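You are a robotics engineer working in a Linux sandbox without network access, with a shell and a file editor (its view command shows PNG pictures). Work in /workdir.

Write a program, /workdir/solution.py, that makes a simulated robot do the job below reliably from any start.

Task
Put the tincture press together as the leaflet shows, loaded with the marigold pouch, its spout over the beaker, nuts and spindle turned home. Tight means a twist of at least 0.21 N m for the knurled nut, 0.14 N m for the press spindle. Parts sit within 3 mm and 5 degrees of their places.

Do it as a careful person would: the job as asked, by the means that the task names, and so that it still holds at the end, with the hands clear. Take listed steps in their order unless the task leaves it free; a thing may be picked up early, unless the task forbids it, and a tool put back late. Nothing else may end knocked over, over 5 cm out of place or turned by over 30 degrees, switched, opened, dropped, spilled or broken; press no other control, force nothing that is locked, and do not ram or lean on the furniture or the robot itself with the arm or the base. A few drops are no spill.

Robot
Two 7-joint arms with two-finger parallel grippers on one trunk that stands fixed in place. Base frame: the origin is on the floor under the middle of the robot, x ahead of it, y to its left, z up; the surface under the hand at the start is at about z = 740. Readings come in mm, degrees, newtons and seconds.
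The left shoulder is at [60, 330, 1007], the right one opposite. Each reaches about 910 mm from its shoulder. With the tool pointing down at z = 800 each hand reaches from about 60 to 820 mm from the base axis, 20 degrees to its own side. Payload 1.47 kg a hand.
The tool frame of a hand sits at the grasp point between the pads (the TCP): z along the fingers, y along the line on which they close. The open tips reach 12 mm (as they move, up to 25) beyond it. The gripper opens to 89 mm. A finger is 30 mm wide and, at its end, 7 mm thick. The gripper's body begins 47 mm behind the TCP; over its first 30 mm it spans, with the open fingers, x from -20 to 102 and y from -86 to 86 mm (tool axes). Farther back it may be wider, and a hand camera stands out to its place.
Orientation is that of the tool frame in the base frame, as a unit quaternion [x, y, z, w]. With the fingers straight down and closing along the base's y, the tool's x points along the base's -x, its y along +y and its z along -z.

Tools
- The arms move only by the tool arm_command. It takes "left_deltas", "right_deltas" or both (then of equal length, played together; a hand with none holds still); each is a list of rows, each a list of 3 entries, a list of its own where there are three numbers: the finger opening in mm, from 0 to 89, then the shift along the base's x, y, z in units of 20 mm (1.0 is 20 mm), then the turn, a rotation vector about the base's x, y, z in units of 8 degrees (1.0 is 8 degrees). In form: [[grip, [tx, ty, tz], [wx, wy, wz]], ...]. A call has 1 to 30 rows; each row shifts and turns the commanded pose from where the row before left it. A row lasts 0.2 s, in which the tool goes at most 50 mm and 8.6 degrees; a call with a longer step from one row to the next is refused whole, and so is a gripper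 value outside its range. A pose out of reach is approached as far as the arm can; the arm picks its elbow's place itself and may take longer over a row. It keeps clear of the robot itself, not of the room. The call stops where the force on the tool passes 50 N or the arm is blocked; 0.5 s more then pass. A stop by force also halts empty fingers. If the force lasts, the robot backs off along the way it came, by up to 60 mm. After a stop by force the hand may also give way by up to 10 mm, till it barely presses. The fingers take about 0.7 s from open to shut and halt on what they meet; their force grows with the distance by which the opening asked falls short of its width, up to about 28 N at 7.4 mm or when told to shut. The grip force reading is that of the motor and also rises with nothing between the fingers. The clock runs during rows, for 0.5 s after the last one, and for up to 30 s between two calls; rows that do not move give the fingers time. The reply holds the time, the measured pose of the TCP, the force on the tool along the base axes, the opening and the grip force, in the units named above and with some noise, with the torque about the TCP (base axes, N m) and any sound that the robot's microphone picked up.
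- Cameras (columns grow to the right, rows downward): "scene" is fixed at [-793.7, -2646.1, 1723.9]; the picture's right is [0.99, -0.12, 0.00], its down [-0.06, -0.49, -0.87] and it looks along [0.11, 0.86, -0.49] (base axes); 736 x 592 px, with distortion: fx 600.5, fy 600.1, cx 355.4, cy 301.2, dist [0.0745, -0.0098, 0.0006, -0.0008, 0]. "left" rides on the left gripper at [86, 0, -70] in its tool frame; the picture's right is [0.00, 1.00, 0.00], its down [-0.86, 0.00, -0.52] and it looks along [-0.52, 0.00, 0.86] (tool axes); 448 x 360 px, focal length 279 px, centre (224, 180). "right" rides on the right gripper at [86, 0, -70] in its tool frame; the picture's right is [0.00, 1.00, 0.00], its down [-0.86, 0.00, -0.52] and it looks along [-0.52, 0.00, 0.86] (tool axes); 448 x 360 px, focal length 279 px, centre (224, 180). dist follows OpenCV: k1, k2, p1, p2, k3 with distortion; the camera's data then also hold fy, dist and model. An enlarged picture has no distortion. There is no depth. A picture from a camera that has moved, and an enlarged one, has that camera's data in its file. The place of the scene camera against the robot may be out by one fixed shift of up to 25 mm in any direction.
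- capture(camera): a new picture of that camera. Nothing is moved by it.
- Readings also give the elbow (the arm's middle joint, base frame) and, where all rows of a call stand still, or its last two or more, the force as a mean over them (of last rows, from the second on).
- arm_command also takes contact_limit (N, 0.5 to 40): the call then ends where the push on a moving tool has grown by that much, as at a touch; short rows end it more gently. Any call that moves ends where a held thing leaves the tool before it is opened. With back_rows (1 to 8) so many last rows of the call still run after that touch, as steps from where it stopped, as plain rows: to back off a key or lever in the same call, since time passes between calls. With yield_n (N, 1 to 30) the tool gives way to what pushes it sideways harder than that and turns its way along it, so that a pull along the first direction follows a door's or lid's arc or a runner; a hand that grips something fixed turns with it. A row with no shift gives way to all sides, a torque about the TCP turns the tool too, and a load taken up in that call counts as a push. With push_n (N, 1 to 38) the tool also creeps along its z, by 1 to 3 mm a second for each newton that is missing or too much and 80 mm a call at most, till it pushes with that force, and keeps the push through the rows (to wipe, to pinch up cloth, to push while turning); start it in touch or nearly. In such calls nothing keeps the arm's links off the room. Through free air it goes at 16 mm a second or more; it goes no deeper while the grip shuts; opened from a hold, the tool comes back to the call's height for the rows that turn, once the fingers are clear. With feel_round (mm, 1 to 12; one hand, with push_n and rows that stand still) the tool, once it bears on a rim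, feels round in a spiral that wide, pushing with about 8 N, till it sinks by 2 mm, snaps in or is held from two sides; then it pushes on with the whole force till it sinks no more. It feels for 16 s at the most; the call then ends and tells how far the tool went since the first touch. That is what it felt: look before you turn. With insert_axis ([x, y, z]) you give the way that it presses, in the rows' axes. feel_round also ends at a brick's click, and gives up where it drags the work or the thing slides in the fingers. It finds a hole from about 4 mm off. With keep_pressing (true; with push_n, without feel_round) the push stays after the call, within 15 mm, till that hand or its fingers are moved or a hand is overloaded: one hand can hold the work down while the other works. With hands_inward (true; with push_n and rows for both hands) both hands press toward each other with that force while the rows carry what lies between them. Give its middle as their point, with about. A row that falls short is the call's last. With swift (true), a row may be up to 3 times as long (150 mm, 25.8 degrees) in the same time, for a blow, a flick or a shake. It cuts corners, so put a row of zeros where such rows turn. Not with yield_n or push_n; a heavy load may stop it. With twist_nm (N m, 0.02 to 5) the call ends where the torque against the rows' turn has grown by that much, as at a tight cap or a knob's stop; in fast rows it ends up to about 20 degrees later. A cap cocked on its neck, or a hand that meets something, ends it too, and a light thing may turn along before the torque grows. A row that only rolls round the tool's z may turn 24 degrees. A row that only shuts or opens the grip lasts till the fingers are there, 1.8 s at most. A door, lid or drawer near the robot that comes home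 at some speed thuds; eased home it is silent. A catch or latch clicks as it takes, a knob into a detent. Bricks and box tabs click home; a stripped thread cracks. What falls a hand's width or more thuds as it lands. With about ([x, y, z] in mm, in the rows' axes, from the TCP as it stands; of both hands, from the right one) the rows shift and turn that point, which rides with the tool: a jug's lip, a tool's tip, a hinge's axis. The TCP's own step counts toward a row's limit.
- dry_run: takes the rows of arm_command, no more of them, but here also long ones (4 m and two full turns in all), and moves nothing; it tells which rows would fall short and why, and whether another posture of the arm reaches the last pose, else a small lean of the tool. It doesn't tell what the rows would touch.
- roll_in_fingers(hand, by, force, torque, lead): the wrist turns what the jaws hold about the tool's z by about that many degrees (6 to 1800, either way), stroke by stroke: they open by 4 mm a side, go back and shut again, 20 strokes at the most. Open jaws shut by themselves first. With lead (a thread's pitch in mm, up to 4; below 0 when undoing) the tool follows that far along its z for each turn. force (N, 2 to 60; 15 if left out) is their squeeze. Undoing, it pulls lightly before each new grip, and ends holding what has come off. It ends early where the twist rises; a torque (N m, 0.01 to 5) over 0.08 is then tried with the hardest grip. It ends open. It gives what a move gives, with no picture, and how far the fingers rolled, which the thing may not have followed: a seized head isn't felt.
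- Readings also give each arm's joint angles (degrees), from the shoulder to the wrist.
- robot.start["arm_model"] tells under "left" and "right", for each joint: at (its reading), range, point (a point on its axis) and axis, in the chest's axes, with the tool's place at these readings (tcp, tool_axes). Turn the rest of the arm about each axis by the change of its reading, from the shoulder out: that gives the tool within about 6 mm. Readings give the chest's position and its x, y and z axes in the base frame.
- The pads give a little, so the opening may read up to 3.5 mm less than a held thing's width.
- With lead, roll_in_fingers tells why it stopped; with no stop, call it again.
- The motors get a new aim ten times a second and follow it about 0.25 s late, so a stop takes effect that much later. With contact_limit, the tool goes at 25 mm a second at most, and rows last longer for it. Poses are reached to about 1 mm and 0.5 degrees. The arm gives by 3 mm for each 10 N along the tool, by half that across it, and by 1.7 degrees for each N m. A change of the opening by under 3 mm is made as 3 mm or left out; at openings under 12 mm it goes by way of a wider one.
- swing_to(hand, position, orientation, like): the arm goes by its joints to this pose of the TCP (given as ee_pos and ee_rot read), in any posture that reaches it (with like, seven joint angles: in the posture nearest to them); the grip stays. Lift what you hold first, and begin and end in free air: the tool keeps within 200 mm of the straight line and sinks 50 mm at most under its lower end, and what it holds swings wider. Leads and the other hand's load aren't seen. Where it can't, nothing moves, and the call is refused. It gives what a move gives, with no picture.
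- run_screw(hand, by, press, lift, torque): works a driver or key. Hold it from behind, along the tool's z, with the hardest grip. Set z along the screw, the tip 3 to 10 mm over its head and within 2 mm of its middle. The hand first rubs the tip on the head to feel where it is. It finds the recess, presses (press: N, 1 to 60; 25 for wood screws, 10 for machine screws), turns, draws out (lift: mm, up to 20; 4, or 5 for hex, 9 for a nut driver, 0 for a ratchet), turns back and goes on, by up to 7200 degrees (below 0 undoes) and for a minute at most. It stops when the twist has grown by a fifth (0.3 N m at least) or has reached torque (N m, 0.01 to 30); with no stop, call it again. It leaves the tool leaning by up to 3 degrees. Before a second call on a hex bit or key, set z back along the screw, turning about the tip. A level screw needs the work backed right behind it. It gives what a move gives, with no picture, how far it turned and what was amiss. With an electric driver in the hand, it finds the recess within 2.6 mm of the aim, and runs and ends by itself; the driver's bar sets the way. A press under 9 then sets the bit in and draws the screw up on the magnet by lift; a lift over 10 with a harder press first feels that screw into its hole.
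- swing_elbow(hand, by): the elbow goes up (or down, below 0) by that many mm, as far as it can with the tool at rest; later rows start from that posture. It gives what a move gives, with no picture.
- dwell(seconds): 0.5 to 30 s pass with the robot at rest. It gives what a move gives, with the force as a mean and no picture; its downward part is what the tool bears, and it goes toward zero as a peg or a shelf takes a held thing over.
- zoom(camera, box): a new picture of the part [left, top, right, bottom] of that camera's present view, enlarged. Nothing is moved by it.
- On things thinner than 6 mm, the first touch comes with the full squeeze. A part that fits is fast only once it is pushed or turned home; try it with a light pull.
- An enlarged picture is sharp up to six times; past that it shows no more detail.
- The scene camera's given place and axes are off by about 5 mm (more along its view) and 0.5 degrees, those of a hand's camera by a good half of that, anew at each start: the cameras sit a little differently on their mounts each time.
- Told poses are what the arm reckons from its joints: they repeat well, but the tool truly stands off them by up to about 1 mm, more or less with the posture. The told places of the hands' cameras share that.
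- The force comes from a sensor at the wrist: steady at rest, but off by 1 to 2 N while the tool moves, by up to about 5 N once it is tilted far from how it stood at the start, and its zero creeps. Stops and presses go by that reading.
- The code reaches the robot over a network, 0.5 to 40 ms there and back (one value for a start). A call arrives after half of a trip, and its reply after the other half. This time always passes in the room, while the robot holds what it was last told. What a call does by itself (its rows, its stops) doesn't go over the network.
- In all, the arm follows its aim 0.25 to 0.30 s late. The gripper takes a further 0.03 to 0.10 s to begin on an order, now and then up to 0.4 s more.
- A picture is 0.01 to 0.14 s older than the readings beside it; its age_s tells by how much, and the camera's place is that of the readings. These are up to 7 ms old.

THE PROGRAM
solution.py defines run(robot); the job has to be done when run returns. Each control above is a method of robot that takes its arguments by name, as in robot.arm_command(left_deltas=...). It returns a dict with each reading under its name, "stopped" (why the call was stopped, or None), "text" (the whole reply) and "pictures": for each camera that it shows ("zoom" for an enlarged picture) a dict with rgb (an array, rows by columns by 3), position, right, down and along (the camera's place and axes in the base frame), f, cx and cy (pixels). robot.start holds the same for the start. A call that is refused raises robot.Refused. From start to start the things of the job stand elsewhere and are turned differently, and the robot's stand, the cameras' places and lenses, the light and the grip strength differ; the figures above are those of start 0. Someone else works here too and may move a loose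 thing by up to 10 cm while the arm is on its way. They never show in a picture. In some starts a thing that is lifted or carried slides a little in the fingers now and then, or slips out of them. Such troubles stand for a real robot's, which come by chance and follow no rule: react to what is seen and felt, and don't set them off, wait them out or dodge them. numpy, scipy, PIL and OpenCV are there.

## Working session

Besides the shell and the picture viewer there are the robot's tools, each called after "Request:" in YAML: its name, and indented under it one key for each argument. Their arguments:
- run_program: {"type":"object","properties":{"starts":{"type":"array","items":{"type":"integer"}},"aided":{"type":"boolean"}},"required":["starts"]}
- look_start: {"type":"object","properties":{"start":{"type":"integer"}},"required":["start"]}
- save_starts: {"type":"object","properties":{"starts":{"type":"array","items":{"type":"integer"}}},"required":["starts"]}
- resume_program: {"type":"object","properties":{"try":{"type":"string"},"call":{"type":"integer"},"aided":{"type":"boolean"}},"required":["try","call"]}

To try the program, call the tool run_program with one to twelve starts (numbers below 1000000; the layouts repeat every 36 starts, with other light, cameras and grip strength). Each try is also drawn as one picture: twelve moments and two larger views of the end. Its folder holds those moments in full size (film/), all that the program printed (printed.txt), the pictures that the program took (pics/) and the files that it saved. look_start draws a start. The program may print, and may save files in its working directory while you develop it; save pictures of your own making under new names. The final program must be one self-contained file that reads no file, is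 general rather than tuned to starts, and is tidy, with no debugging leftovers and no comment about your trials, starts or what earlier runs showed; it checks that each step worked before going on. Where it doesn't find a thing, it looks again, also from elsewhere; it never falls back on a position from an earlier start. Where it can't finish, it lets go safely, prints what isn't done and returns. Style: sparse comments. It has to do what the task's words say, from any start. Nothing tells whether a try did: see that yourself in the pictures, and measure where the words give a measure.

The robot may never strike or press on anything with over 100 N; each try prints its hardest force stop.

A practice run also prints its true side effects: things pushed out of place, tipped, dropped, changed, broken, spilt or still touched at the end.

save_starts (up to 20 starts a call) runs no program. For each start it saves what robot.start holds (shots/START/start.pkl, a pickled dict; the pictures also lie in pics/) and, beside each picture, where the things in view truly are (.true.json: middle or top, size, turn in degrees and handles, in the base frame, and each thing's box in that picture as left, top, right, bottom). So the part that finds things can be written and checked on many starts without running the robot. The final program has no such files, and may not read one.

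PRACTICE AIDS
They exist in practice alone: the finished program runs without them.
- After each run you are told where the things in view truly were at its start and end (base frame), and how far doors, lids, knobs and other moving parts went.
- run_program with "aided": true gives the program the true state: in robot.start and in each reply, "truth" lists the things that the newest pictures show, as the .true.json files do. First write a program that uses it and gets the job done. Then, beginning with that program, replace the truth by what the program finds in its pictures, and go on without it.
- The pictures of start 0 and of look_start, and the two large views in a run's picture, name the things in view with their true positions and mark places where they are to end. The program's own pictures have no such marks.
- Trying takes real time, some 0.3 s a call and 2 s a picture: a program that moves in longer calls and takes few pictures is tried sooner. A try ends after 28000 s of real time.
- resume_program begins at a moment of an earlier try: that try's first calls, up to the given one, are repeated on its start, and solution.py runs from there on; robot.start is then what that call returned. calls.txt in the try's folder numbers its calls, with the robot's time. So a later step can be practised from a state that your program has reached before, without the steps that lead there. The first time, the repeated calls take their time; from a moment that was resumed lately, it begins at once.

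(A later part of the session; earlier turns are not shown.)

```bash
cd /workdir; cat src/e_arm.py src/f_plan.py src/g_bench.py
```

```text
# ---------------------------------------------------------------- the arms

REACH = 644  # from the shoulder to the wrist


class Arm:
    def __init__(self, robot, hand):
        self.robot, self.hand = robot, hand
        self.side = 1 if hand == "left" else -1
        self.shoulder = np.add(robot.start["chest position"], robot.start["arm_model"][hand]["point"][1])
        self.mount, self.table_tint = np.eye(4), np.zeros(2)
        self.opening, self.load, self.width, self.grasp, self.source = 89.0, None, None, None, None
        self.rest = tool_pose((340, 410 * self.side, 1130), 0, 20)
        self.read(robot.start)
        self.aim, self.free_force, self.free_torque = self.tool, self.force, self.torque
        first = robot.start["pictures"][hand]
        axes = Rotation.from_matrix(np.stack([first[axis] for axis in ("right", "down", "along")], 1))
        self.camera = inverse(self.tool) @ pose(first["position"], axes.as_rotvec(degrees=True))
        self.focal, self.frame = first["f"], np.array(first["rgb"].shape[1::-1])

    def read(self, reply):
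        self.tool = pose(reply[self.hand + "_ee_pos"], Rotation.from_quat(reply[self.hand + "_ee_rot"]).as_rotvec(degrees=True))
        self.force = np.array(reply.get(self.hand + "_mean force", reply[self.hand + "_contact_force"]))
        self.torque = np.array(reply[self.hand + "_wrist_torque"])
        self.gap, self.effort = reply[self.hand + "_finger_gap"], reply[self.hand + "_grasp_force"]
        self.joints, self.stopped = reply[self.hand + "_joint angles"], reply["stopped"]
        if self.load:
            self.load.place = self.tool @ self.grasp

    def rows(self, poses):
        """The rows that lead through the poses, in the tenths of a mm that the arm counts in."""
        shifts = np.diff(np.round([T[:3, 3] for T in poses], 1), axis=0) / 20
        return [[self.opening, shift.tolist(), (turn_between(*pair) / 8).tolist()]
                for shift, pair in zip(shifts, itertools.pairwise(poses))]

    def play(self, poses, **options):
        """Commands these poses one after the other; False if the arm stopped on the way."""
        aims = [self.aim]
        for T in poses:
            last = aims[-1]
            shift, turn = (T - last)[:3, 3], turn_between(last, T)
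            count = int(max(length(shift) / 48, length(turn) / 8.4)) + 1
            aims += [pose(k / count * shift) @ turned(last, k / count * turn, last[:3, 3]) for k in range(1, count + 1)]
        rows = self.rows(aims)
        for first in range(0, len(rows), 30):
            self.read(self.robot.arm_command(**{self.hand + "_deltas": rows[first:first + 30]}, **options))
            if self.stopped:
                self.aim = self.tool
                if "row's line" in self.stopped:
                    way = unit((aims[-1] - aims[0])[:3, 3])
                    self.aim = pose(way * (way @ (self.tool - aims[0])[:3, 3])) @ aims[0]
                break
        else:
            self.aim = aims[-1]
        if self.load and not self.holds(self.width):
            part, self.load = self.load, None
            raise Lost(f"the {part.kind.name} slipped from the fingers")
        return not self.stopped

    def can_follow(self, poses):
        rows = self.rows([self.aim, *poses[::-1][::1 + len(poses) // 30][::-1]])
        reply = self.robot.dry_run(**{self.hand + "_deltas": rows})
        log("DRY", reply["text"]) if "fall short" in reply["text"] else None  # DEV
        return "fall short" not in reply["text"]

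    def move(self, poses):
        """Goes through poses that should be free, and comes to rest."""
        arrived = self.play(poses + poses[-1:] * 3)
        miss, twist = (self.tool - self.aim)[:3, 3], turn_between(self.aim, self.tool)
        log("MISS", miss, twist) if length(miss) > 1.6 or length(twist) > 0.9 else None  # DEV
        # The tool moves in steps of 1 mm and 0.6 degrees; a miss of more than half a step means that the aim is off.
        self.aim = pose(miss - np.clip(miss, -0.6, 0.6)) @ turned(self.aim, twist - np.clip(twist, -0.35, 0.35), self.aim[:3, 3])
        if not arrived or length(miss) > 5:
            raise Trouble(f"the {self.hand} arm was stopped on its way")

    def settle(self, T, point):
        """Goes to T, and then by whole steps till this point of the tool frame is as near its place as it can be."""
        self.move([T])
        for _ in range(3):
            miss = apply(T, point) - apply(self.tool, point)
            self.move([pose(np.round(miss)) @ self.tool])
            if np.abs(apply(T, point) - apply(self.tool, point))[:2].max() < 0.65:
                return

    def probe(self, rise, limit, gently=(0, 0)):
        """Goes up or down till it feels limit newtons, at a creep over so many mm at the start and the end; True at a touch."""
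        steps, distance = [0.0], abs(rise)
        while steps[-1] < distance:
            creep = steps[-1] < gently[0] or steps[-1] >= distance - gently[1]
            steps.append(min(steps[-1] + 1, distance) if creep else min(steps[-1] + 4.5, distance - gently[1]))
        if distance < 0.5 or self.play([raised(self.aim, np.sign(rise) * step) for step in steps[1:]], contact_limit=limit):
            return False
        if "as much as was asked" not in self.stopped:
            raise Trouble(f"the {self.hand} arm was stopped on its way")
        return True

    def grip(self, opening):
        self.opening = float(np.clip(opening, 0, 89))
        self.play([self.aim])

    def tare(self):
        self.free_force, self.free_torque = self.force, self.torque

    def holds(self, width):
        return abs(self.gap - width) < 2.6 and "left the tool" not in (self.stopped or "")

    def swing(self, T):
        """Goes to T by the joints, into the plain elbow-up posture."""
        like = [-20, -50, 8, 140, 10, 60, -10]
        orientation = Rotation.from_matrix(T[:3, :3]).as_quat().tolist()
        self.read(self.robot.swing_to(hand=self.hand, position=T[:3, 3].tolist(), orientation=orientation, like=like))
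        self.aim = self.tool

    def coordinates(self, T):
        """Position, yaw, tilt and roll, with the yaw counted on from the arm's own bearing as the wrist does."""
        (yaw, tilt, roll), out = tool_angles(T), bearing(T[:3, 3] - self.shoulder)
        return np.array([*T[:3, 3], out + wrap(yaw - out), tilt, roll])

    def posture(self, tools):
        """For each pose the room left to the joints' limits (about in mm, below 0 out of reach), the wrist and the elbow."""
        tcp, z = tools[:, :3, 3], tools[:, :3, 2]
        out = unit((tcp - 247 * z - self.shoulder) * (1, 1, 0))
        forearm = out
        for _ in range(4):
            bend = unit(forearm - z * (forearm * z).sum(1)[:, None])
            bend *= np.sign((bend * np.cross(np.cross(out, UP), z)).sum(1))[:, None]
            wrist = tcp - 247 * z - 76 * bend
            far = length(wrist - self.shoulder)
            line = (wrist - self.shoulder) / far[:, None]
            under = unit(line * line[:, 2:] - UP)
            corner = np.arccos(np.clip((far ** 2 + 351.2 ** 2 - 297.7 ** 2) / (2 * 351.2 * far), -1, 1))[:, None]
            forearm = np.cos(corner + 0.222) * line + np.sin(corner + 0.222) * under
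        elbow = wrist - 351.2 * (np.cos(corner) * line + np.sin(corner) * under)
        pitch = np.degrees(np.arctan2((forearm * bend).sum(1), (forearm * z).sum(1)))
        roll = np.degrees(np.arccos(np.clip((bend * tools[:, :3, 0]).sum(1), -1, 1)))
        room = np.min([REACH - far, far - 205, 3 * (pitch - 16), 3 * (160 - roll)], 0)
        return room, wrist, elbow

    def within_reach(self, tools):
        """The poses, drawn in toward the shoulder where they are too far out."""
        for _ in range(4):
            out = self.posture(tools)[1] - self.shoulder
            tools = pose(-unit(out * (1, 1, 0)) * np.maximum(length(out) - REACH + 5, 0)[:, None]) @ tools
        return tools

    def capture(self):
        return Picture(self.robot.capture(camera=self.hand)["pictures"][self.hand], self)

    def zoom(self, box):
        return Picture(self.robot.zoom(camera=self.hand, box=[float(v) for v in box])["pictures"]["zoom"], self)

    def close_up(self, points):
        """An enlarged picture that holds these points."""
        local = apply(inverse(self.tool @ self.camera @ self.mount), points)
        pixels = self.frame / 2 + self.focal * local[:, :2] / np.maximum(local[:, 2:], 20)
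        low, high = np.clip([pixels.min(0), pixels.max(0)], 0, self.frame)
        size = self.frame * np.clip(((high - low + 10) / self.frame).max(), 1 / 6, 1)
        corner = np.clip((low + high - size) / 2, 0, self.frame - size)
        return self.zoom([*corner, *(corner + size)]) if size[0] < self.frame[0] else self.capture()

    def overview(self):
        """The whole view at twice the size, pieced together from four enlarged quarters brought to one exposure."""
        whole = self.capture()
        width, height = self.frame // 2
        corners = [(u, v) for v in (0, height) for u in (0, width)]
        quarters = [self.zoom([u, v, u + width, v + height]).rgb for u, v in corners]
        gains = [whole.rgb[v:v + height, u:u + width].mean() / rgb.mean() for (u, v), rgb in zip(corners, quarters)]
        quarters = [(rgb * gain / max(gains)).astype(np.uint8) for rgb, gain in zip(quarters, gains)]
        whole.rgb = np.vstack([np.hstack(quarters[:2]), np.hstack(quarters[2:])])
        whole.f, whole.centre = 2 * whole.f, 2 * whole.centre + 0.5
        return whole


# ---------------------------------------------------------------- room to move

def gaps(balls, prisms, give=0.0):
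    """The distance from each ball (x, y, z, radius) to each upright prism, whose top is taken lower by give."""
    x, y, yaw, half_x, half_y, radius, bore, top = prisms.T.astype(np.float32)
    balls = balls.astype(np.float32)[..., None]
    dx, dy = balls[..., 0, :] - x, balls[..., 1, :] - y
    cos, sin = np.cos(np.radians(yaw)), np.sin(np.radians(yaw))
    across = np.hypot(np.maximum(abs(dx * cos + dy * sin) - half_x, 0), np.maximum(abs(dy * cos - dx * sin) - half_y, 0))
    across = np.maximum(np.maximum(across - radius, bore - across), 0)
    return np.hypot(across, np.maximum(balls[..., 2, :] - top + give, 0)) - balls[..., 3, :]


def as_balls(points):
    return np.column_stack([points, np.zeros(len(points))])


def block(x0, x1, y0, y1, top):
    return [(x0 + x1) / 2, (y0 + y1) / 2, 0, abs(x1 - x0) / 2, abs(y1 - y0) / 2, 0, 0, top]


def clearance(arm, tools, balls, prisms, give=0.0):
    """For each pose and each prism near by, the least distance from the balls that the tool carries and from the forearm."""
    _, wrist, elbow = arm.posture(tools)
    links = wrist[:, None] + np.array([0, 0.25, 0.5])[:, None] * (elbow - wrist)[:, None]
    centres = np.concatenate([apply(tools, balls[:, :3]), links], 1)
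    radii = np.broadcast_to(np.append(balls[:, 3], [60, 55, 55])[:, None], (*centres.shape[:2], 1))
    balls = np.concatenate([centres, radii], -1)
    near = gaps(balls[:, ::5].reshape(-1, 4), prisms).min(0) < 120
    near[0] = True
    return np.vstack([gaps(batch, prisms[near], give).min(1) for batch in np.array_split(balls, 1 + len(tools) // 40)])


def route(arm, goal, prisms):
    """Poses that lead up, across and down to the goal, as low as the prisms allow, and less tilted aloft if need be."""
    balls = gripper_balls(max(arm.gap, arm.opening))
    if arm.load:
        balls = np.vstack([balls, as_balls(apply(arm.grasp, arm.load.shape.corners()))])
    start, end = arm.coordinates(arm.aim), arm.coordinates(goal)
    for most, height in grid((90, 30), np.arange(min(start[2], end[2]), 1220, 20)):
        corners = np.array([start, start, end, end])
        corners[1:3, 2] = np.maximum(corners[1:3, 2], height)
        corners[1:3, 4] = np.clip(corners[1:3, 4], -most, most)
        legs = [np.linspace(a, b, 1 + int(np.ceil(max(length((b - a)[:3]) / 44, length((b - a)[3:]) / 7.8))))
                for a, b in itertools.pairwise(corners)]
        path, across = np.vstack(legs), np.repeat([False, True, False], [len(leg) for leg in legs])
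        tools = arm.within_reach(tool_pose(path[:, :3], *path[:, 3:].T))
        crooked = (length(tools[:, :3, 3] - path[:, :3]) > 3) | (most < 90)
        free = clearance(arm, tools, balls, prisms).min(1)
        aloft = apply(tools[across], balls[:, :3])[..., 2].min() > TABLE + (80 if arm.load else 135)
        if aloft and free[across].min() > 18 and (free[crooked] > 8).all() and arm.posture(tools)[0].min() > -3:
            return list(tools[np.append(length(np.diff(path, axis=0)) > 0.01, True)])
    raise Trouble(f"the {arm.hand} arm has no free way")


# ---------------------------------------------------------------- choosing a hold

Grip = collections.namedtuple("Grip", "width holds costs")
PLAY = 16  # by which the fingers are wider than a part when they come down round it
TILTS = (-20, -10, 0, 5, 10, 15, 20, 25, 30, 36, 42)


def pinch(width, low, ways, tilts=TILTS, gain=4):
    """The poses of the tool, in a part's frame, that hold it about the axis of each way (a pose and its cost)."""
    holds, costs = [], []
    for tilt in tilts:
        # The pads' lower corner stays at the height low, and the axis crosses their end up to gain higher.
        inset = np.clip(gain / np.tan(np.radians(max(abs(tilt), 1))), gain + 1, 15) * (1 if tilt >= 0 else -1)
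        hold = tool_pose((-inset, 0, low), 0, tilt) @ pose((15 * np.sign(inset), 0, -finger_reach(width)))
        holds += [way @ hold for way, _ in ways]
        costs += [cost + (tilt / 10) ** 2 * (2 if tilt < 0 else 1) for _, cost in ways]
    return Grip(width, np.array(holds), np.array(costs))


@functools.cache
def grips_of(kind):
    """The ways to grip a kind; only the first is sure enough to mount it."""
    if kind is PAN:
        ways = [(spin(angle) @ pose((48.6, 0, 0)) @ spin(turn), 0) for angle in (0, 25, 50, 130, 150, -150, -130, -50, -25) for turn in (90, -90)]
        grip = pinch(kind.width, kind.low, ways, (-10, -5, 0, 5, 10, 15))
        return [grip._replace(costs=grip.costs + [abs(tool_angles(hold)[1]) for hold in grip.holds])]
    if kind is BAR:
        sides = [(pose((0, along, 0)) @ spin(90), abs(along) / 3) for along in (0, -25, 25)]
        return [pinch(kind.width, kind.low, sides), pinch(23.7, 17.3, [(spin(angle), 20) for angle in range(0, 180, 20)], gain=1.5)]
    return [pinch(kind.width, kind.low, [(np.eye(4), 0)])]


def waist_grip(part, height, width):
    """The ways to grip a part that has tipped over, at this height of its own, with the pads' lower corner."""
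    waist, holds, costs = apply(part.place, height * UP), [], []
    inset = np.clip((waist[2] - TABLE - 2) / 1.42, 2.5, 12)
    for side, tilt in grid((-90, 90), np.arange(-30, 61, 10)):
        tool = tool_pose(waist, bearing(part.place[:3, 1]) + side, tilt)
        holds.append(inverse(part.place) @ tool @ pose((np.sign(tilt) * (15 - inset), 0, inset - finger_reach(width))))
        costs.append((tilt / 20) ** 2)
    return Grip(width, np.array(holds), np.array(costs))


def release(part, hold):
    """The cost of letting go a tipped part that is held so, and its pose then: as upright and as low as the hand allows."""
    kind, balls, options = part.kind, gripper_balls(part.kind.waists[0][1]), []
    for tilt in (0,) if kind.rack else (tilt for tilt in (0, 30, 60, 75) if tilt < lean_of(part.place) - 55):
        T = pose(turn=(0, tilt, 0))
        foot = apply(T, kind.shape.corners())[:, 2].min()
        hand = (apply(T @ hold, balls[:, :3])[:, 2] - balls[:, 3]).min() - 8
        drop = 0 if kind.rack else max(foot - hand, 0)
        options.append((drop + tilt / 2, raised(T, drop - foot)))
    return min(options, key=lambda option: option[0])


def strain(arm, tools, gap, prisms, rise):
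    """What each of these poses costs for being near things or near the end of the reach, also when raised by rise."""
    flat = tools.reshape(-1, 4, 4)
    room = np.minimum(arm.posture(flat)[0], arm.posture(raised(flat, rise))[0])
    turn = wrap(yaw_of(flat) - bearing(flat[:, :3, 3] - arm.shoulder))
    able = (room > 6) & (np.abs(turn) < 150) & (arm.side * flat[:, 1, 3] > -260) & (flat[:, 2, 2] < -0.15)
    cost = np.full(len(flat), np.inf)
    if able.any():
        free = np.maximum(clearance(arm, flat[able], gripper_balls(gap), prisms, 4), 0.1)
        cramped = np.where(free.min(1) > 3.5, (300 / free ** 2).sum(1), np.inf)
        cost[able] = cramped + 150 / (room[able] + 5) + (turn[able] / 80) ** 2
    return cost.reshape(tools.shape[:-2])


class Station:
    """Places where a part is taken or left, with the strain of each arm, hold and turn of the part there."""

    def __init__(self, arms, kind, grip, places, prisms, play=PLAY, rise=None):
        turns = spin(np.arange(0, 360 if abs(places[0][2, 2]) > 0.9 else 1, kind.period or 10))
        self.arms, self.grip, self.places = arms, grip, np.vstack([place @ turns for place in places])
        tools = self.places @ grip.holds[:, None]
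        self.costs = np.array([strain(arm, tools, grip.width + play, prisms, rise or kind.lift) for arm in arms])


Carry = collections.namedtuple("Carry", "cost arm width hold source target")


def best_carry(source, target):
    """The cheapest way to bring a part from one station to another."""
    total = source.costs.min(2) + target.costs.min(2) + source.grip.costs
    arm, hold = best = np.unravel_index(total.argmin(), total.shape)
    ends = [end.places[end.costs[best].argmin()] for end in (source, target)]
    return Carry(total[best], source.arms[arm], source.grip.width, source.grip.holds[hold], *ends)


def best_stroke(arms, part, prisms):
    """The arm, the starting pose and the clockwise sweep with which a threaded part is turned best."""
    _, holds, costs = grips_of(part.kind)[0]
    tools = pose(part.at) @ spin(np.arange(360, 0, -10)) @ holds[:, None]
    first = worst = np.array([strain(arm, tools, part.kind.width + 10, prisms, 35) for arm in arms]) + costs[:, None]
    totals = []
    for steps in range(1, 22):
        worst = np.maximum(worst, np.roll(first, -steps, 2))
        totals.append(worst + 400 / steps)
    steps, arm, *start = np.unravel_index(np.argmin(totals), np.shape(totals))
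    if np.isinf(np.min(totals)):
        raise Trouble(f"no arm can turn the {part.kind.name}")
    return arms[arm], tools[tuple(start)], 10 * (steps + 1)


# ---------------------------------------------------------------- the bench

CELLS = plane(NEAR_CORNER, FAR_CORNER, TABLE, 5)


class Bench:
    """What is known of the things on the table, and how the arms get about among them."""

    def __init__(self, robot):
        self.robot = robot
        self.arms = [Arm(robot, hand) for hand in ("left", "right")]
        self.press, self.loose = [], []
        self.fixtures = np.array([block(-100, 110, -280, 280, 1080)])
        self.free_table, self.racks = np.zeros((0, 4)), []
        self.surveys = 0

    def parts(self, but=None):
        return [part for part in self.press + self.loose if part is not but]

    def prisms(self, but=None):
        return np.vstack([self.fixtures, *(part.shape.prisms(part.place) for part in self.parts(but))])

    def missing(self):
        wanted = collections.Counter(step.kind for step in LEAFLET)
        wanted.subtract(part.kind for part in self.parts() + [arm.load for arm in self.arms if arm.load])
        return list(wanted.elements())

    def travel(self, arm, goal):
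        path = route(arm, goal, self.prisms())
        if not arm.can_follow(path):
            arm.move(route(arm, tool_pose((*arm.aim[:2, 3], 1130), *tool_angles(arm.aim)), self.prisms()))
            arm.swing(arm.rest)
            path = route(arm, goal, self.prisms())
            if not arm.can_follow(path):
                raise Trouble(f"the {arm.hand} arm can't get there")
        arm.move(path)

    def park(self, arm):
        if length((arm.aim - arm.rest)[:3, 3]) > 5:
            self.travel(arm, arm.rest)
        if abs(arm.joints[2]) > 25:
            arm.swing(arm.rest)

    def go(self, arm, goal, afresh=False):
        """Brings one hand to the goal with the other out of the way; afresh, it first undoes a twisted posture."""
        for other in self.arms:
            if other is not arm or (afresh and abs(arm.joints[2]) > 25):
                self.park(other)
        self.travel(arm, goal)

    def overviews(self):
        """Pictures of the whole table, from somewhat different places each time."""
        shift = [(0, 0, 0), (-20, 45, 0), (-20, -45, 0), (-50, 0, 0)][self.surveys % 4]
        self.surveys += 1
        pictures = []
        for arm in self.arms:
            for x, y in ((410, 130), (690, 130), (690, 390), (410, 390)):
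                self.go(arm, tool_pose(np.add(shift, (x, y * arm.side, 1130)), 0, 31))
                pictures.append(arm.overview())
            arm.table_tint = table_tint(pictures[-4:])
        return pictures

    def finger_views(self, arm):
        views = []
        for gap, boxes in ((15, [(114, 183, 334, 360)]), (45, [(114, 183, 334, 360)]), (89, [(0, 206, 192, 360), (256, 206, 448, 360)])):
            arm.grip(gap)
            views += [arm.zoom(box) for box in boxes]
        return views

    def press_views(self, arm):
        """Close pictures of the base and its rods from above, with the hand turned two ways."""
        base, views = self.press[0], []
        out = bearing(base.at - arm.shoulder)
        for yaw in (out - 60, out + 60):
            self.go(arm, tool_pose(base.at + 380 * UP - 38 * heading(yaw) - 20 * heading(out), yaw, 31))
            views.append(arm.close_up(apply(base.place, grid((-120, 56), (-104, 104), [14]))))
            views += [arm.close_up(apply(rod.place, grid((-12, 12), (-12, 12), (170, 212)))) for rod in self.press[1:]]
        return views

    def get_ready(self):
        """Calibrates the hand cameras, finds the press and its parts, and maps what else is in the way."""
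        fingers = {}
        for arm in self.arms:
            arm.move([raised(arm.aim, max(0, 1100 - arm.aim[2, 3]))])
            arm.swing(arm.rest)
        for arm in self.arms:
            arm.move([tool_pose((410, 390 * arm.side, 1130), 0, 31)])
            fingers[arm] = self.finger_views(arm)
            calibrate(arm, fingers[arm])
        while not self.press:
            if self.surveys == 3:
                raise Trouble("the press base was not found")
            pictures = self.overviews()
            self.press = take_stock([BASE], spot_standing(BASE, pictures, []), pictures, [])
        self.press += [Part(ROD, self.press[0].place @ pose((*at, 0))) for at in RODS]
        for arm in self.arms[::-1]:
            views = self.press_views(arm)
            search(self.press, views, [], flat_changes(6, 1, span(3, 1)), 1.0)
            agree = calibrate(arm, fingers[arm], self.press, views)
            log("calibrated", arm.hand, agree, vec(arm.mount), self.press[0].at, yaw_of(self.press[0].place))  # DEV
        self.survey(pictures)
        self.map_room(pictures)

    def survey(self, pictures):
        """Checks the loose parts and finds the missing ones; for those that these pictures don't show, it looks from elsewhere."""
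        self.loose = [part for part in self.loose if not views_of(part, pictures, self.parts(but=part))
                      or verify(part, pictures, self.parts(but=part)) > 0.5]
        for again in range(3):
            if self.missing():
                pictures = self.overviews() if again else pictures
                likely = [part for kind in dict.fromkeys(self.missing()) for spot in (spot_standing, self.spot_tipped)
                          for part in spot(kind, pictures, self.parts())]
                self.loose += take_stock(self.missing(), likely, pictures, self.parts())
                log("SURVEY missing", [kind.name for kind in self.missing()], "odd", odd_things()); [keep(p, "survey", self.parts()) for p in pictures]  # DEV

    def spot_tipped(self, kind, pictures, others):
        """Likely parts of this kind that have tipped over, on patches of the table that nothing known explains."""
        if not self.racks:
            return []
        bare = bare_table(CELLS, pictures)
        strange = ndimage.binary_closing(bare, iterations=12) & ~bare
        strange[strange] = gaps(as_balls(CELLS[strange]), self.prisms()).min(1) > 5
        labels, count = ndimage.label(ndimage.binary_opening(strange, np.ones((3, 3))))
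        found = []
        for patch in sorted((CELLS[labels == k + 1] for k in range(count)), key=len)[-10:]:
            views = sorted(pictures, key=lambda view: -view.shows(patch, others).mean() * view.scale(patch[0]))[:2]
            found += [spot_lying(kind, tilt, patch, views, others, 2.5) for tilt in kind.lies]
        return found

    def map_room(self, pictures):
        """Adds the rack, the things behind the press and the side walls to the fixtures, and notes where the table is."""
        self.racks = [Part(part.kind, pose(part.at)) for part in self.loose if part.kind.rack]
        self.fixtures = np.vstack([self.fixtures, *(part.kind.rack.prisms(part.place) for part in self.racks)])
        bare = bare_table(CELLS, pictures)
        room = 5 * ndimage.distance_transform_edt(ndimage.binary_fill_holes(bare))
        self.free_table = np.dstack([CELLS, room])[::8, ::8].reshape(-1, 4)
        strange = ~bare & (CELLS[..., 0] > self.press[0].at[0] + 60)
        strange[strange] = gaps(as_balls(CELLS[strange]), self.prisms()).min(1) > 15
        strange = ndimage.binary_opening(strange, np.ones((5, 5)))
        fronts = ndimage.grey_opening(np.where(strange, CELLS[..., 0], FAR_CORNER[0]).min(0), 11)
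        # A long straight front is the leaflet's, which leans back; anything else may rise sheer.
        runs = np.cumsum(np.abs(np.diff(fronts, prepend=0)) > 12)
        leans, blocks = np.bincount(runs)[runs] > 50, []
        for (_, leaning), columns in itertools.groupby(range(len(fronts)), lambda k: (fronts[k] // 15, leans[k])):
            columns = list(columns)
            front, ys = fronts[columns].min(), CELLS[0, columns, 1]
            steps = ((0, 50), (25, 120), (60, 200), (100, 290)) if leaning else ((0, 150), (60, 290))
            blocks += [block(front + back, front + 300, ys[0] - 5, ys[-1] + 5, TABLE + height) for back, height in steps]
        for side in (1, -1):
            y = side * max(540, *(side * part.at[1] + 160 for part in self.parts()))
            blocks.append(block(300, 1200, y, y + side * 100, 1000))
        self.fixtures = np.vstack([self.fixtures, blocks])
```

```bash
cd /workdir; sed -n 1,260p src/h_job.py
```

```text
# ---------------------------------------------------------------- the job

HOVER = 65


def stood_back(tool):
    """The pose from which the camera looks nearly straight down on what was under the fingers."""
    return pose(-50 * heading(yaw_of(tool))) @ tool


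class Thread:
    """A threaded part on its way home: where its axis is felt, how far it has to go and how hard it turns."""

    def __init__(self, step, part, home):
        self.step, self.part, self.pivot = step, part, np.array([*part.at[:2], home])
        self.to_go = self.length = step.sink / step.pitch * 360
        self.twists, self.passes, self.best = [], 0, 0.0

    def place(self, angle, ahead=0):
        """The part's pose, turned clockwise by angle, once it has gone on by so many more degrees."""
        return pose(self.pivot + max(self.to_go - ahead, 0) * self.step.pitch / 360 * UP, -angle * UP)

    def done(self):
        # The pads slip over a knurl, and each slow pass draws it up a little more; the margin asked shrinks with them.
        return self.best > self.step.tight * max(1.3 - 0.04 * self.passes, 1) or self.passes > 24

    def feel(self, twist):
        self.twists.append(twist)
        self.best = max(self.best, np.mean(self.twists[-4:]))
        if sum(twist < 0.1 for twist in self.twists) > 9 or len(self.twists) > 90:
            self.passes += max(self.twists) > 0.15
            self.twists = []

    def stroke(self, arm, sweep):
        """Turns the gripped part clockwise, giving way to side forces and creeping wherever the twist rises."""
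        hold, first = inverse(self.place(0)) @ arm.aim, yaw_of(arm.aim)
        angle, slack = 0.0, np.zeros(3)
        for _ in range(600):
            push = arm.force - arm.free_force
            twist = (arm.torque - arm.free_torque + np.cross(arm.tool[:3, 3] - self.pivot, push) / 1000)[2]
            log("  turn", self.to_go, angle, push, round(twist, 3), self.best, self.passes, arm.gap, self.pivot[:2], arm.tool[2, 3], bool(arm.stopped))  # DEV
            if self.twists:
                self.feel(twist)
            else:
                ahead, across = heading(yaw_of(arm.aim)), heading(yaw_of(arm.aim) + 90)
                self.pivot += 0.08 * (push @ across) * across
                slack += apply(spin(angle), 0.08 * (push @ ahead) * ahead)
            rate, rows = (0.6, 1) if self.twists else (8, 9) if self.to_go > 200 else (1.2, 30)
            steps = [step for step in rate * np.arange(1, rows + 1) if angle + step < sweep + 0.1]
            if self.done() or not steps:
                break
            poses = [self.place(angle + step, step) @ pose(slack) @ hold for step in steps]
            if self.twists:
                arm.play(poses * 3)
            elif not arm.play(poses, twist_nm=0.1):
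                self.twists = [0.0] * 4
            gone = wrap(first - angle - yaw_of(arm.aim))
            self.to_go, angle = self.to_go - gone, angle + gone
        self.twists, self.part.place = [], self.place(0)
        arm.grip(self.step.kind.width + 10)


class Job(Bench):
    def __init__(self, robot):
        super().__init__(robot)
        self.threads, self.dropped = {}, set()
        self.taps = itertools.cycle(sorted((tap for tap in grid(span(2, 1), span(2, 1)) if tap.sum() % 2 == 0), key=length)[1:])

    def onto(self, step):
        return next(part for part in self.press if part.kind is step.onto)

    def seat(self, step):
        return self.onto(step).place @ pose(step.seat)

    def rise(self, step):
        """How far above its seat a part is brought in."""
        return max(step.depth + 25, TABLE + ROD_TOP + 20 - self.seat(step)[2, 3])

    def guides(self, step):
        """The parts that lead the step's part to its seat."""
        if step.onto is not BASE or step.kind is BEAKER:
            return [self.onto(step)]
        return [rod for rod in self.press[1:3] if length((rod.place - self.seat(step))[:2, 3]) < 100]

    def plan(self, step):
        """The part to take, how to carry it, and whether that is to its seat or only to a better place."""
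        kind, options = step.kind, []
        for part in [part for part in self.loose if part.kind is kind]:
            if upright(part.place):
                target = Station(self.arms, kind, grips_of(kind)[0], [self.seat(step)], self.prisms(but=part), 9, self.rise(step))
                cost, carry, direct = self.way(part, grips_of(kind), target, self.prisms(but=part))
                options.append((cost, part, carry, direct))
            else:
                cost, carry = self.righting(part)
                options.append((cost + 500, part, carry, False))
        if not options:
            raise Lost(f"no {kind.name} was found")
        cost, part, carry, direct = min(options, key=lambda option: option[0])
        log("PLAN", kind.name, "direct" if direct else "RELAY", cost, carry.arm.hand, carry.width, tool_angles(carry.source @ carry.hold), tool_angles(carry.target @ carry.hold), carry.source[:3, 3], carry.target[:3, 3], lean_of(carry.source), lean_of(carry.target))  # DEV
        if np.isinf(cost):
            raise Trouble(f"no arm can bring the {kind.name} to its place")
        return part, carry, direct

    def way(self, part, grips, target, prisms):
        """The cost of bringing the part to the target, the first carry, and whether that is the only one."""
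        sources = [Station(self.arms, part.kind, grip, [part.place], prisms) for grip in grips]
        carry = best_carry(sources[0], target)
        options = [(carry.cost, carry, True)]
        if carry.cost > 120 and not (part.kind.rack and upright(part.place)):
            for place in self.free_places(part, lean_of(part.place), (part.at + self.press[0].at) / 2 - (100, 0, 0), 80):
                between = [Station(self.arms, part.kind, grip, [place], prisms) for grip in grips]
                carry = min(map(best_carry, sources, between), key=lambda carry: carry.cost)
                options.append((carry.cost + best_carry(between[0], target).cost + 40, carry, False))
        return min(options, key=lambda option: option[0])

    def righting(self, part):
        """The cost of standing a part up again, in its rack or on the table, and the first carry."""
        kind, grips = part.kind, [waist_grip(part, *waist) for waist in part.kind.waists]
        prisms = np.vstack([self.prisms(but=part), block(0, 1200, -800, 800, TABLE + 2)])
        if kind.rack:
            standing = [other for other in self.loose if upright(other.place)]
            places = [rack.place for rack in self.racks if rack.kind is kind and not any(crowds(rack, other) for other in standing)]
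        else:
            places = self.free_places(part, 0, (450, 0.7 * part.at[1], TABLE), 12)
        if not places:
            raise Trouble(f"there is no room to stand the {kind.name} up")
        costs, rests = map(np.array, zip(*(release(part, hold) for hold in grips[0].holds)))
        target = Station(self.arms, kind, grips[0]._replace(holds=rests @ grips[0].holds), places, prisms, 9, kind.lift + 20)
        target.costs += costs[:, None]
        cost, carry, direct = self.way(part, grips, target, prisms)
        return cost, carry._replace(target=carry.target @ release(part, carry.hold)[1]) if direct else carry

    def free_places(self, part, tilt, near, count):
        """Places on the bare table, not far from near, where the part could rest at this tilt."""
        prisms, corners = self.prisms(but=part), part.shape.corners()
        turns = np.array([part.kind.lying(tilt, yaw, np.zeros(3)) for yaw in range(0, 360 if 10 < tilt < 170 else part.kind.period or 1, 45)])
        spots = self.free_table[self.free_table[:, 3] > length(apply(turns[0], corners)[:, :2]).max() + 15, :3]
        spots = spots[np.argsort(length(spots - near))]
        places = (pose(spots * (1, 1, 0))[:, None] @ turns).reshape(-1, 4, 4)
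        free = (place for place in places if gaps(as_balls(apply(place, corners)), prisms).min() > 25)
        return list(itertools.islice(free, 0, 3 * count, 3))

    def follow_press(self, pictures):
        """Makes sure that the press still stands where it did; returns the little by which the pictures shift it."""
        frame = [Part(part.kind, part.place) for part in self.press[:3]]
        score = locate(frame, pictures, self.press[3:] + self.loose)
        log("frame", score, vec(inverse(self.press[0].place) @ frame[0].place)); keep(pictures[0], "frame", frame + self.press[3:])  # DEV
        if score < 0.2:
            raise Lost("the press is not where it was")
        return frame[0].place @ inverse(self.press[0].place)

    def measure_seat(self, step, carry):
        """Goes through the carry's last stretch with the hand empty; returns the seat as that hand sees it."""
        arm, guides, radius = carry.arm, self.guides(step), max(step.kind.radius + 6, 16)
        over, entry = raised(carry.target, self.rise(step)) @ carry.hold, raised(self.seat(step), step.depth)
        turn, marks = inverse(self.seat(step)) @ carry.target, [apply(entry, grid((-radius, radius), (-radius, radius), (-20, 10)))]
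        stands = [stood_back(over)]
        if len(guides) > 1:
            marks = [apply(rod.place, grid((-12, 12), (-12, 12), (ROD_TOP - 20, ROD_TOP + 10))) for rod in guides]
            stands = [stood_back(pose((rod.at - over[:3, 3]) * (1, 1, 0)) @ over) for rod in guides]
        wholes, pictures = [], []
        for stand in stands:
            self.go(arm, stand, afresh=not pictures)
            arm.grip(step.kind.width + 9)
            wholes.append(arm.capture())
            pictures += [arm.close_up(mark) for mark in marks]
        shift = self.follow_press(wholes + pictures)
        for part in self.press:
            part.place = shift @ part.place
        self.go(arm, raised(self.seat(step) @ turn, step.depth + 25) @ carry.hold)
        pictures += [arm.close_up(mark) for mark in marks]
        seen, others = [Part(guide.kind, guide.place) for guide in guides], [part for part in self.parts() if part not in guides]
        score = min(locate([part], pictures, others, sag=1) for part in seen)
        before, after = (np.array([part.at for part in parts]) for parts in (guides, seen))
        swing = wrap(bearing(after[-1] - after[0]) - bearing(before[-1] - before[0]))
        seat = pose((after - before).mean(0)) @ self.seat(step) @ spin(swing) @ turn
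        if step.onto is HEAD:
            seat = seen[0].place @ turn
        log("seat", score, vec(inverse(self.seat(step)) @ seat @ inverse(turn)), seat[:3, 3], length(after[-1] - after[0]), off(seen[0])); [keep(p, "seat", seen + others) for p in pictures]  # DEV
        if score < 0.2:
            raise Lost(f"the seat of the {step.kind.name} is not where it was")
        return seat

    def take(self, part, carry):
        """Grips the part and lifts it; False if it stands so far off that the hold should be chosen anew."""
        arm, hold, kind, others = carry.arm, carry.hold, part.kind, self.parts(but=part)
        part.place, planned = carry.source, carry.source[:3, 3]
        self.go(arm, raised(part.place @ hold, HOVER), afresh=True)
        arm.grip(carry.width + PLAY)
        pictures = [arm.close_up(part.outline(12))]
        score = locate([part], pictures, others, 9)
        log("hover", kind.name, score, part.at - planned, off(part)); keep(pictures[0], "hover", part)  # DEV
        if kind in self.dropped and self.lies_otherwise(part, score, pictures):
            return False
        if score < 0.3:
            raise Lost(f"the {kind.name} is not where it was")
        if length(part.at - planned) > 7:
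            return False
        arm.move([raised(part.place @ hold, 45)])
        if arm.probe(-45, 3.5, (0, 3)):
            if arm.tool[2, 3] > (part.place @ hold)[2, 3] + 2:
                raise Lost(f"something is in the way at the {kind.name}")
            arm.move([raised(arm.aim, 1)])
        pictures.append(arm.close_up(part.outline(5)))
        seen = Part(kind, part.place)
        score = locate([seen], pictures[1:], others, 3)
        log("low", score, seen.at - part.at, off(seen)); keep(pictures[1], "low", seen)  # DEV
        if score < 0.25 or length(seen.at - part.at) > 3:
            raise Lost(f"the {kind.name} is not where it was")
        refine([part], pictures, others, (1, 1, 1, 0, 0, part.turning), (1.5, 1, 0.6, 0.5))
        arm.grip(carry.width - kind.squeeze)
        if arm.effort < 10:
            arm.grip(arm.opening - 3)
        grasp = inverse(hold)
        grasp[::2, 3] = apply(inverse(arm.tool), part.at)[::2]
        log("grip", arm.gap, arm.effort, arm.force, "grasp", (grasp - inverse(hold))[:3, 3], "y", apply(inverse(arm.tool), part.at)[1] - grasp[1, 3])  # DEV
        if not arm.holds(carry.width):
            arm.grip(carry.width + PLAY)
            raise Lost(f"the fingers missed the {kind.name}")
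        self.loose.remove(part)
        arm.load, arm.width, arm.grasp, arm.source = part, carry.width, grasp, part.place
        if arm.probe(kind.lift, 12):
            raise Trouble(f"the {kind.name} is stuck")
        self.check_load(arm)
        return True

    def lies_otherwise(self, part, score, pictures):
        """Whether close pictures show a part that was dropped at another tilt than thought; if so, its pose is put right."""
        kind, others, tilt = part.kind, self.parts(but=part), lean_of(part.place)
        patch = apply(part.place, part.shape.corners().mean(0)) + flat_changes(14, 2)[:, :3]
        fits = [(score + 0.1, part)]
        for lie in (0, *kind.lies) if not kind.rack else ():
            if abs(lie - tilt) > 10:
                other = spot_lying(kind, lie, patch, pictures, others, 1.5)
                fits.append((locate([other], pictures, others, 3) + 0.1 * (lie == 0), other))
        log("lies", [(round(float(fit[0]), 2), round(lean_of(fit[1].place))) for fit in fits])  # DEV
        score, best = max(fits, key=lambda fit: fit[0])
        if score > 0.4:
            part.place = best.place
        return abs(lean_of(part.place) - tilt) > 10

    def check_load(self, arm):
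        if locate_load(arm, [arm.close_up(arm.load.outline(8))]) < 0.25:
            raise Trouble(f"the {arm.load.kind.name} sits askew in the fingers")

    def let_go(self, arm):
        part, arm.load = arm.load, None
        # Eased off by steps, the pouch drops straight down.
        for play in {POUCH: (-5, -2, 1, 9), PAN: (15,)}.get(part.kind, (9,)):
            arm.grip(arm.width + play)
        return part

    def set_down(self, arm, place):
        """Stands the load on the table or in its rack."""
        kind = arm.load.kind
        self.go(arm, raised(place, kind.lift + 15) @ inverse(arm.grasp))
        locate_load(arm, [arm.close_up(arm.load.outline(8))])
        if kind.rack and upright(place):
            self.insert(arm, place, kind.rack.prisms(place)[:, -1].max() - place[2, 3])
        else:
```

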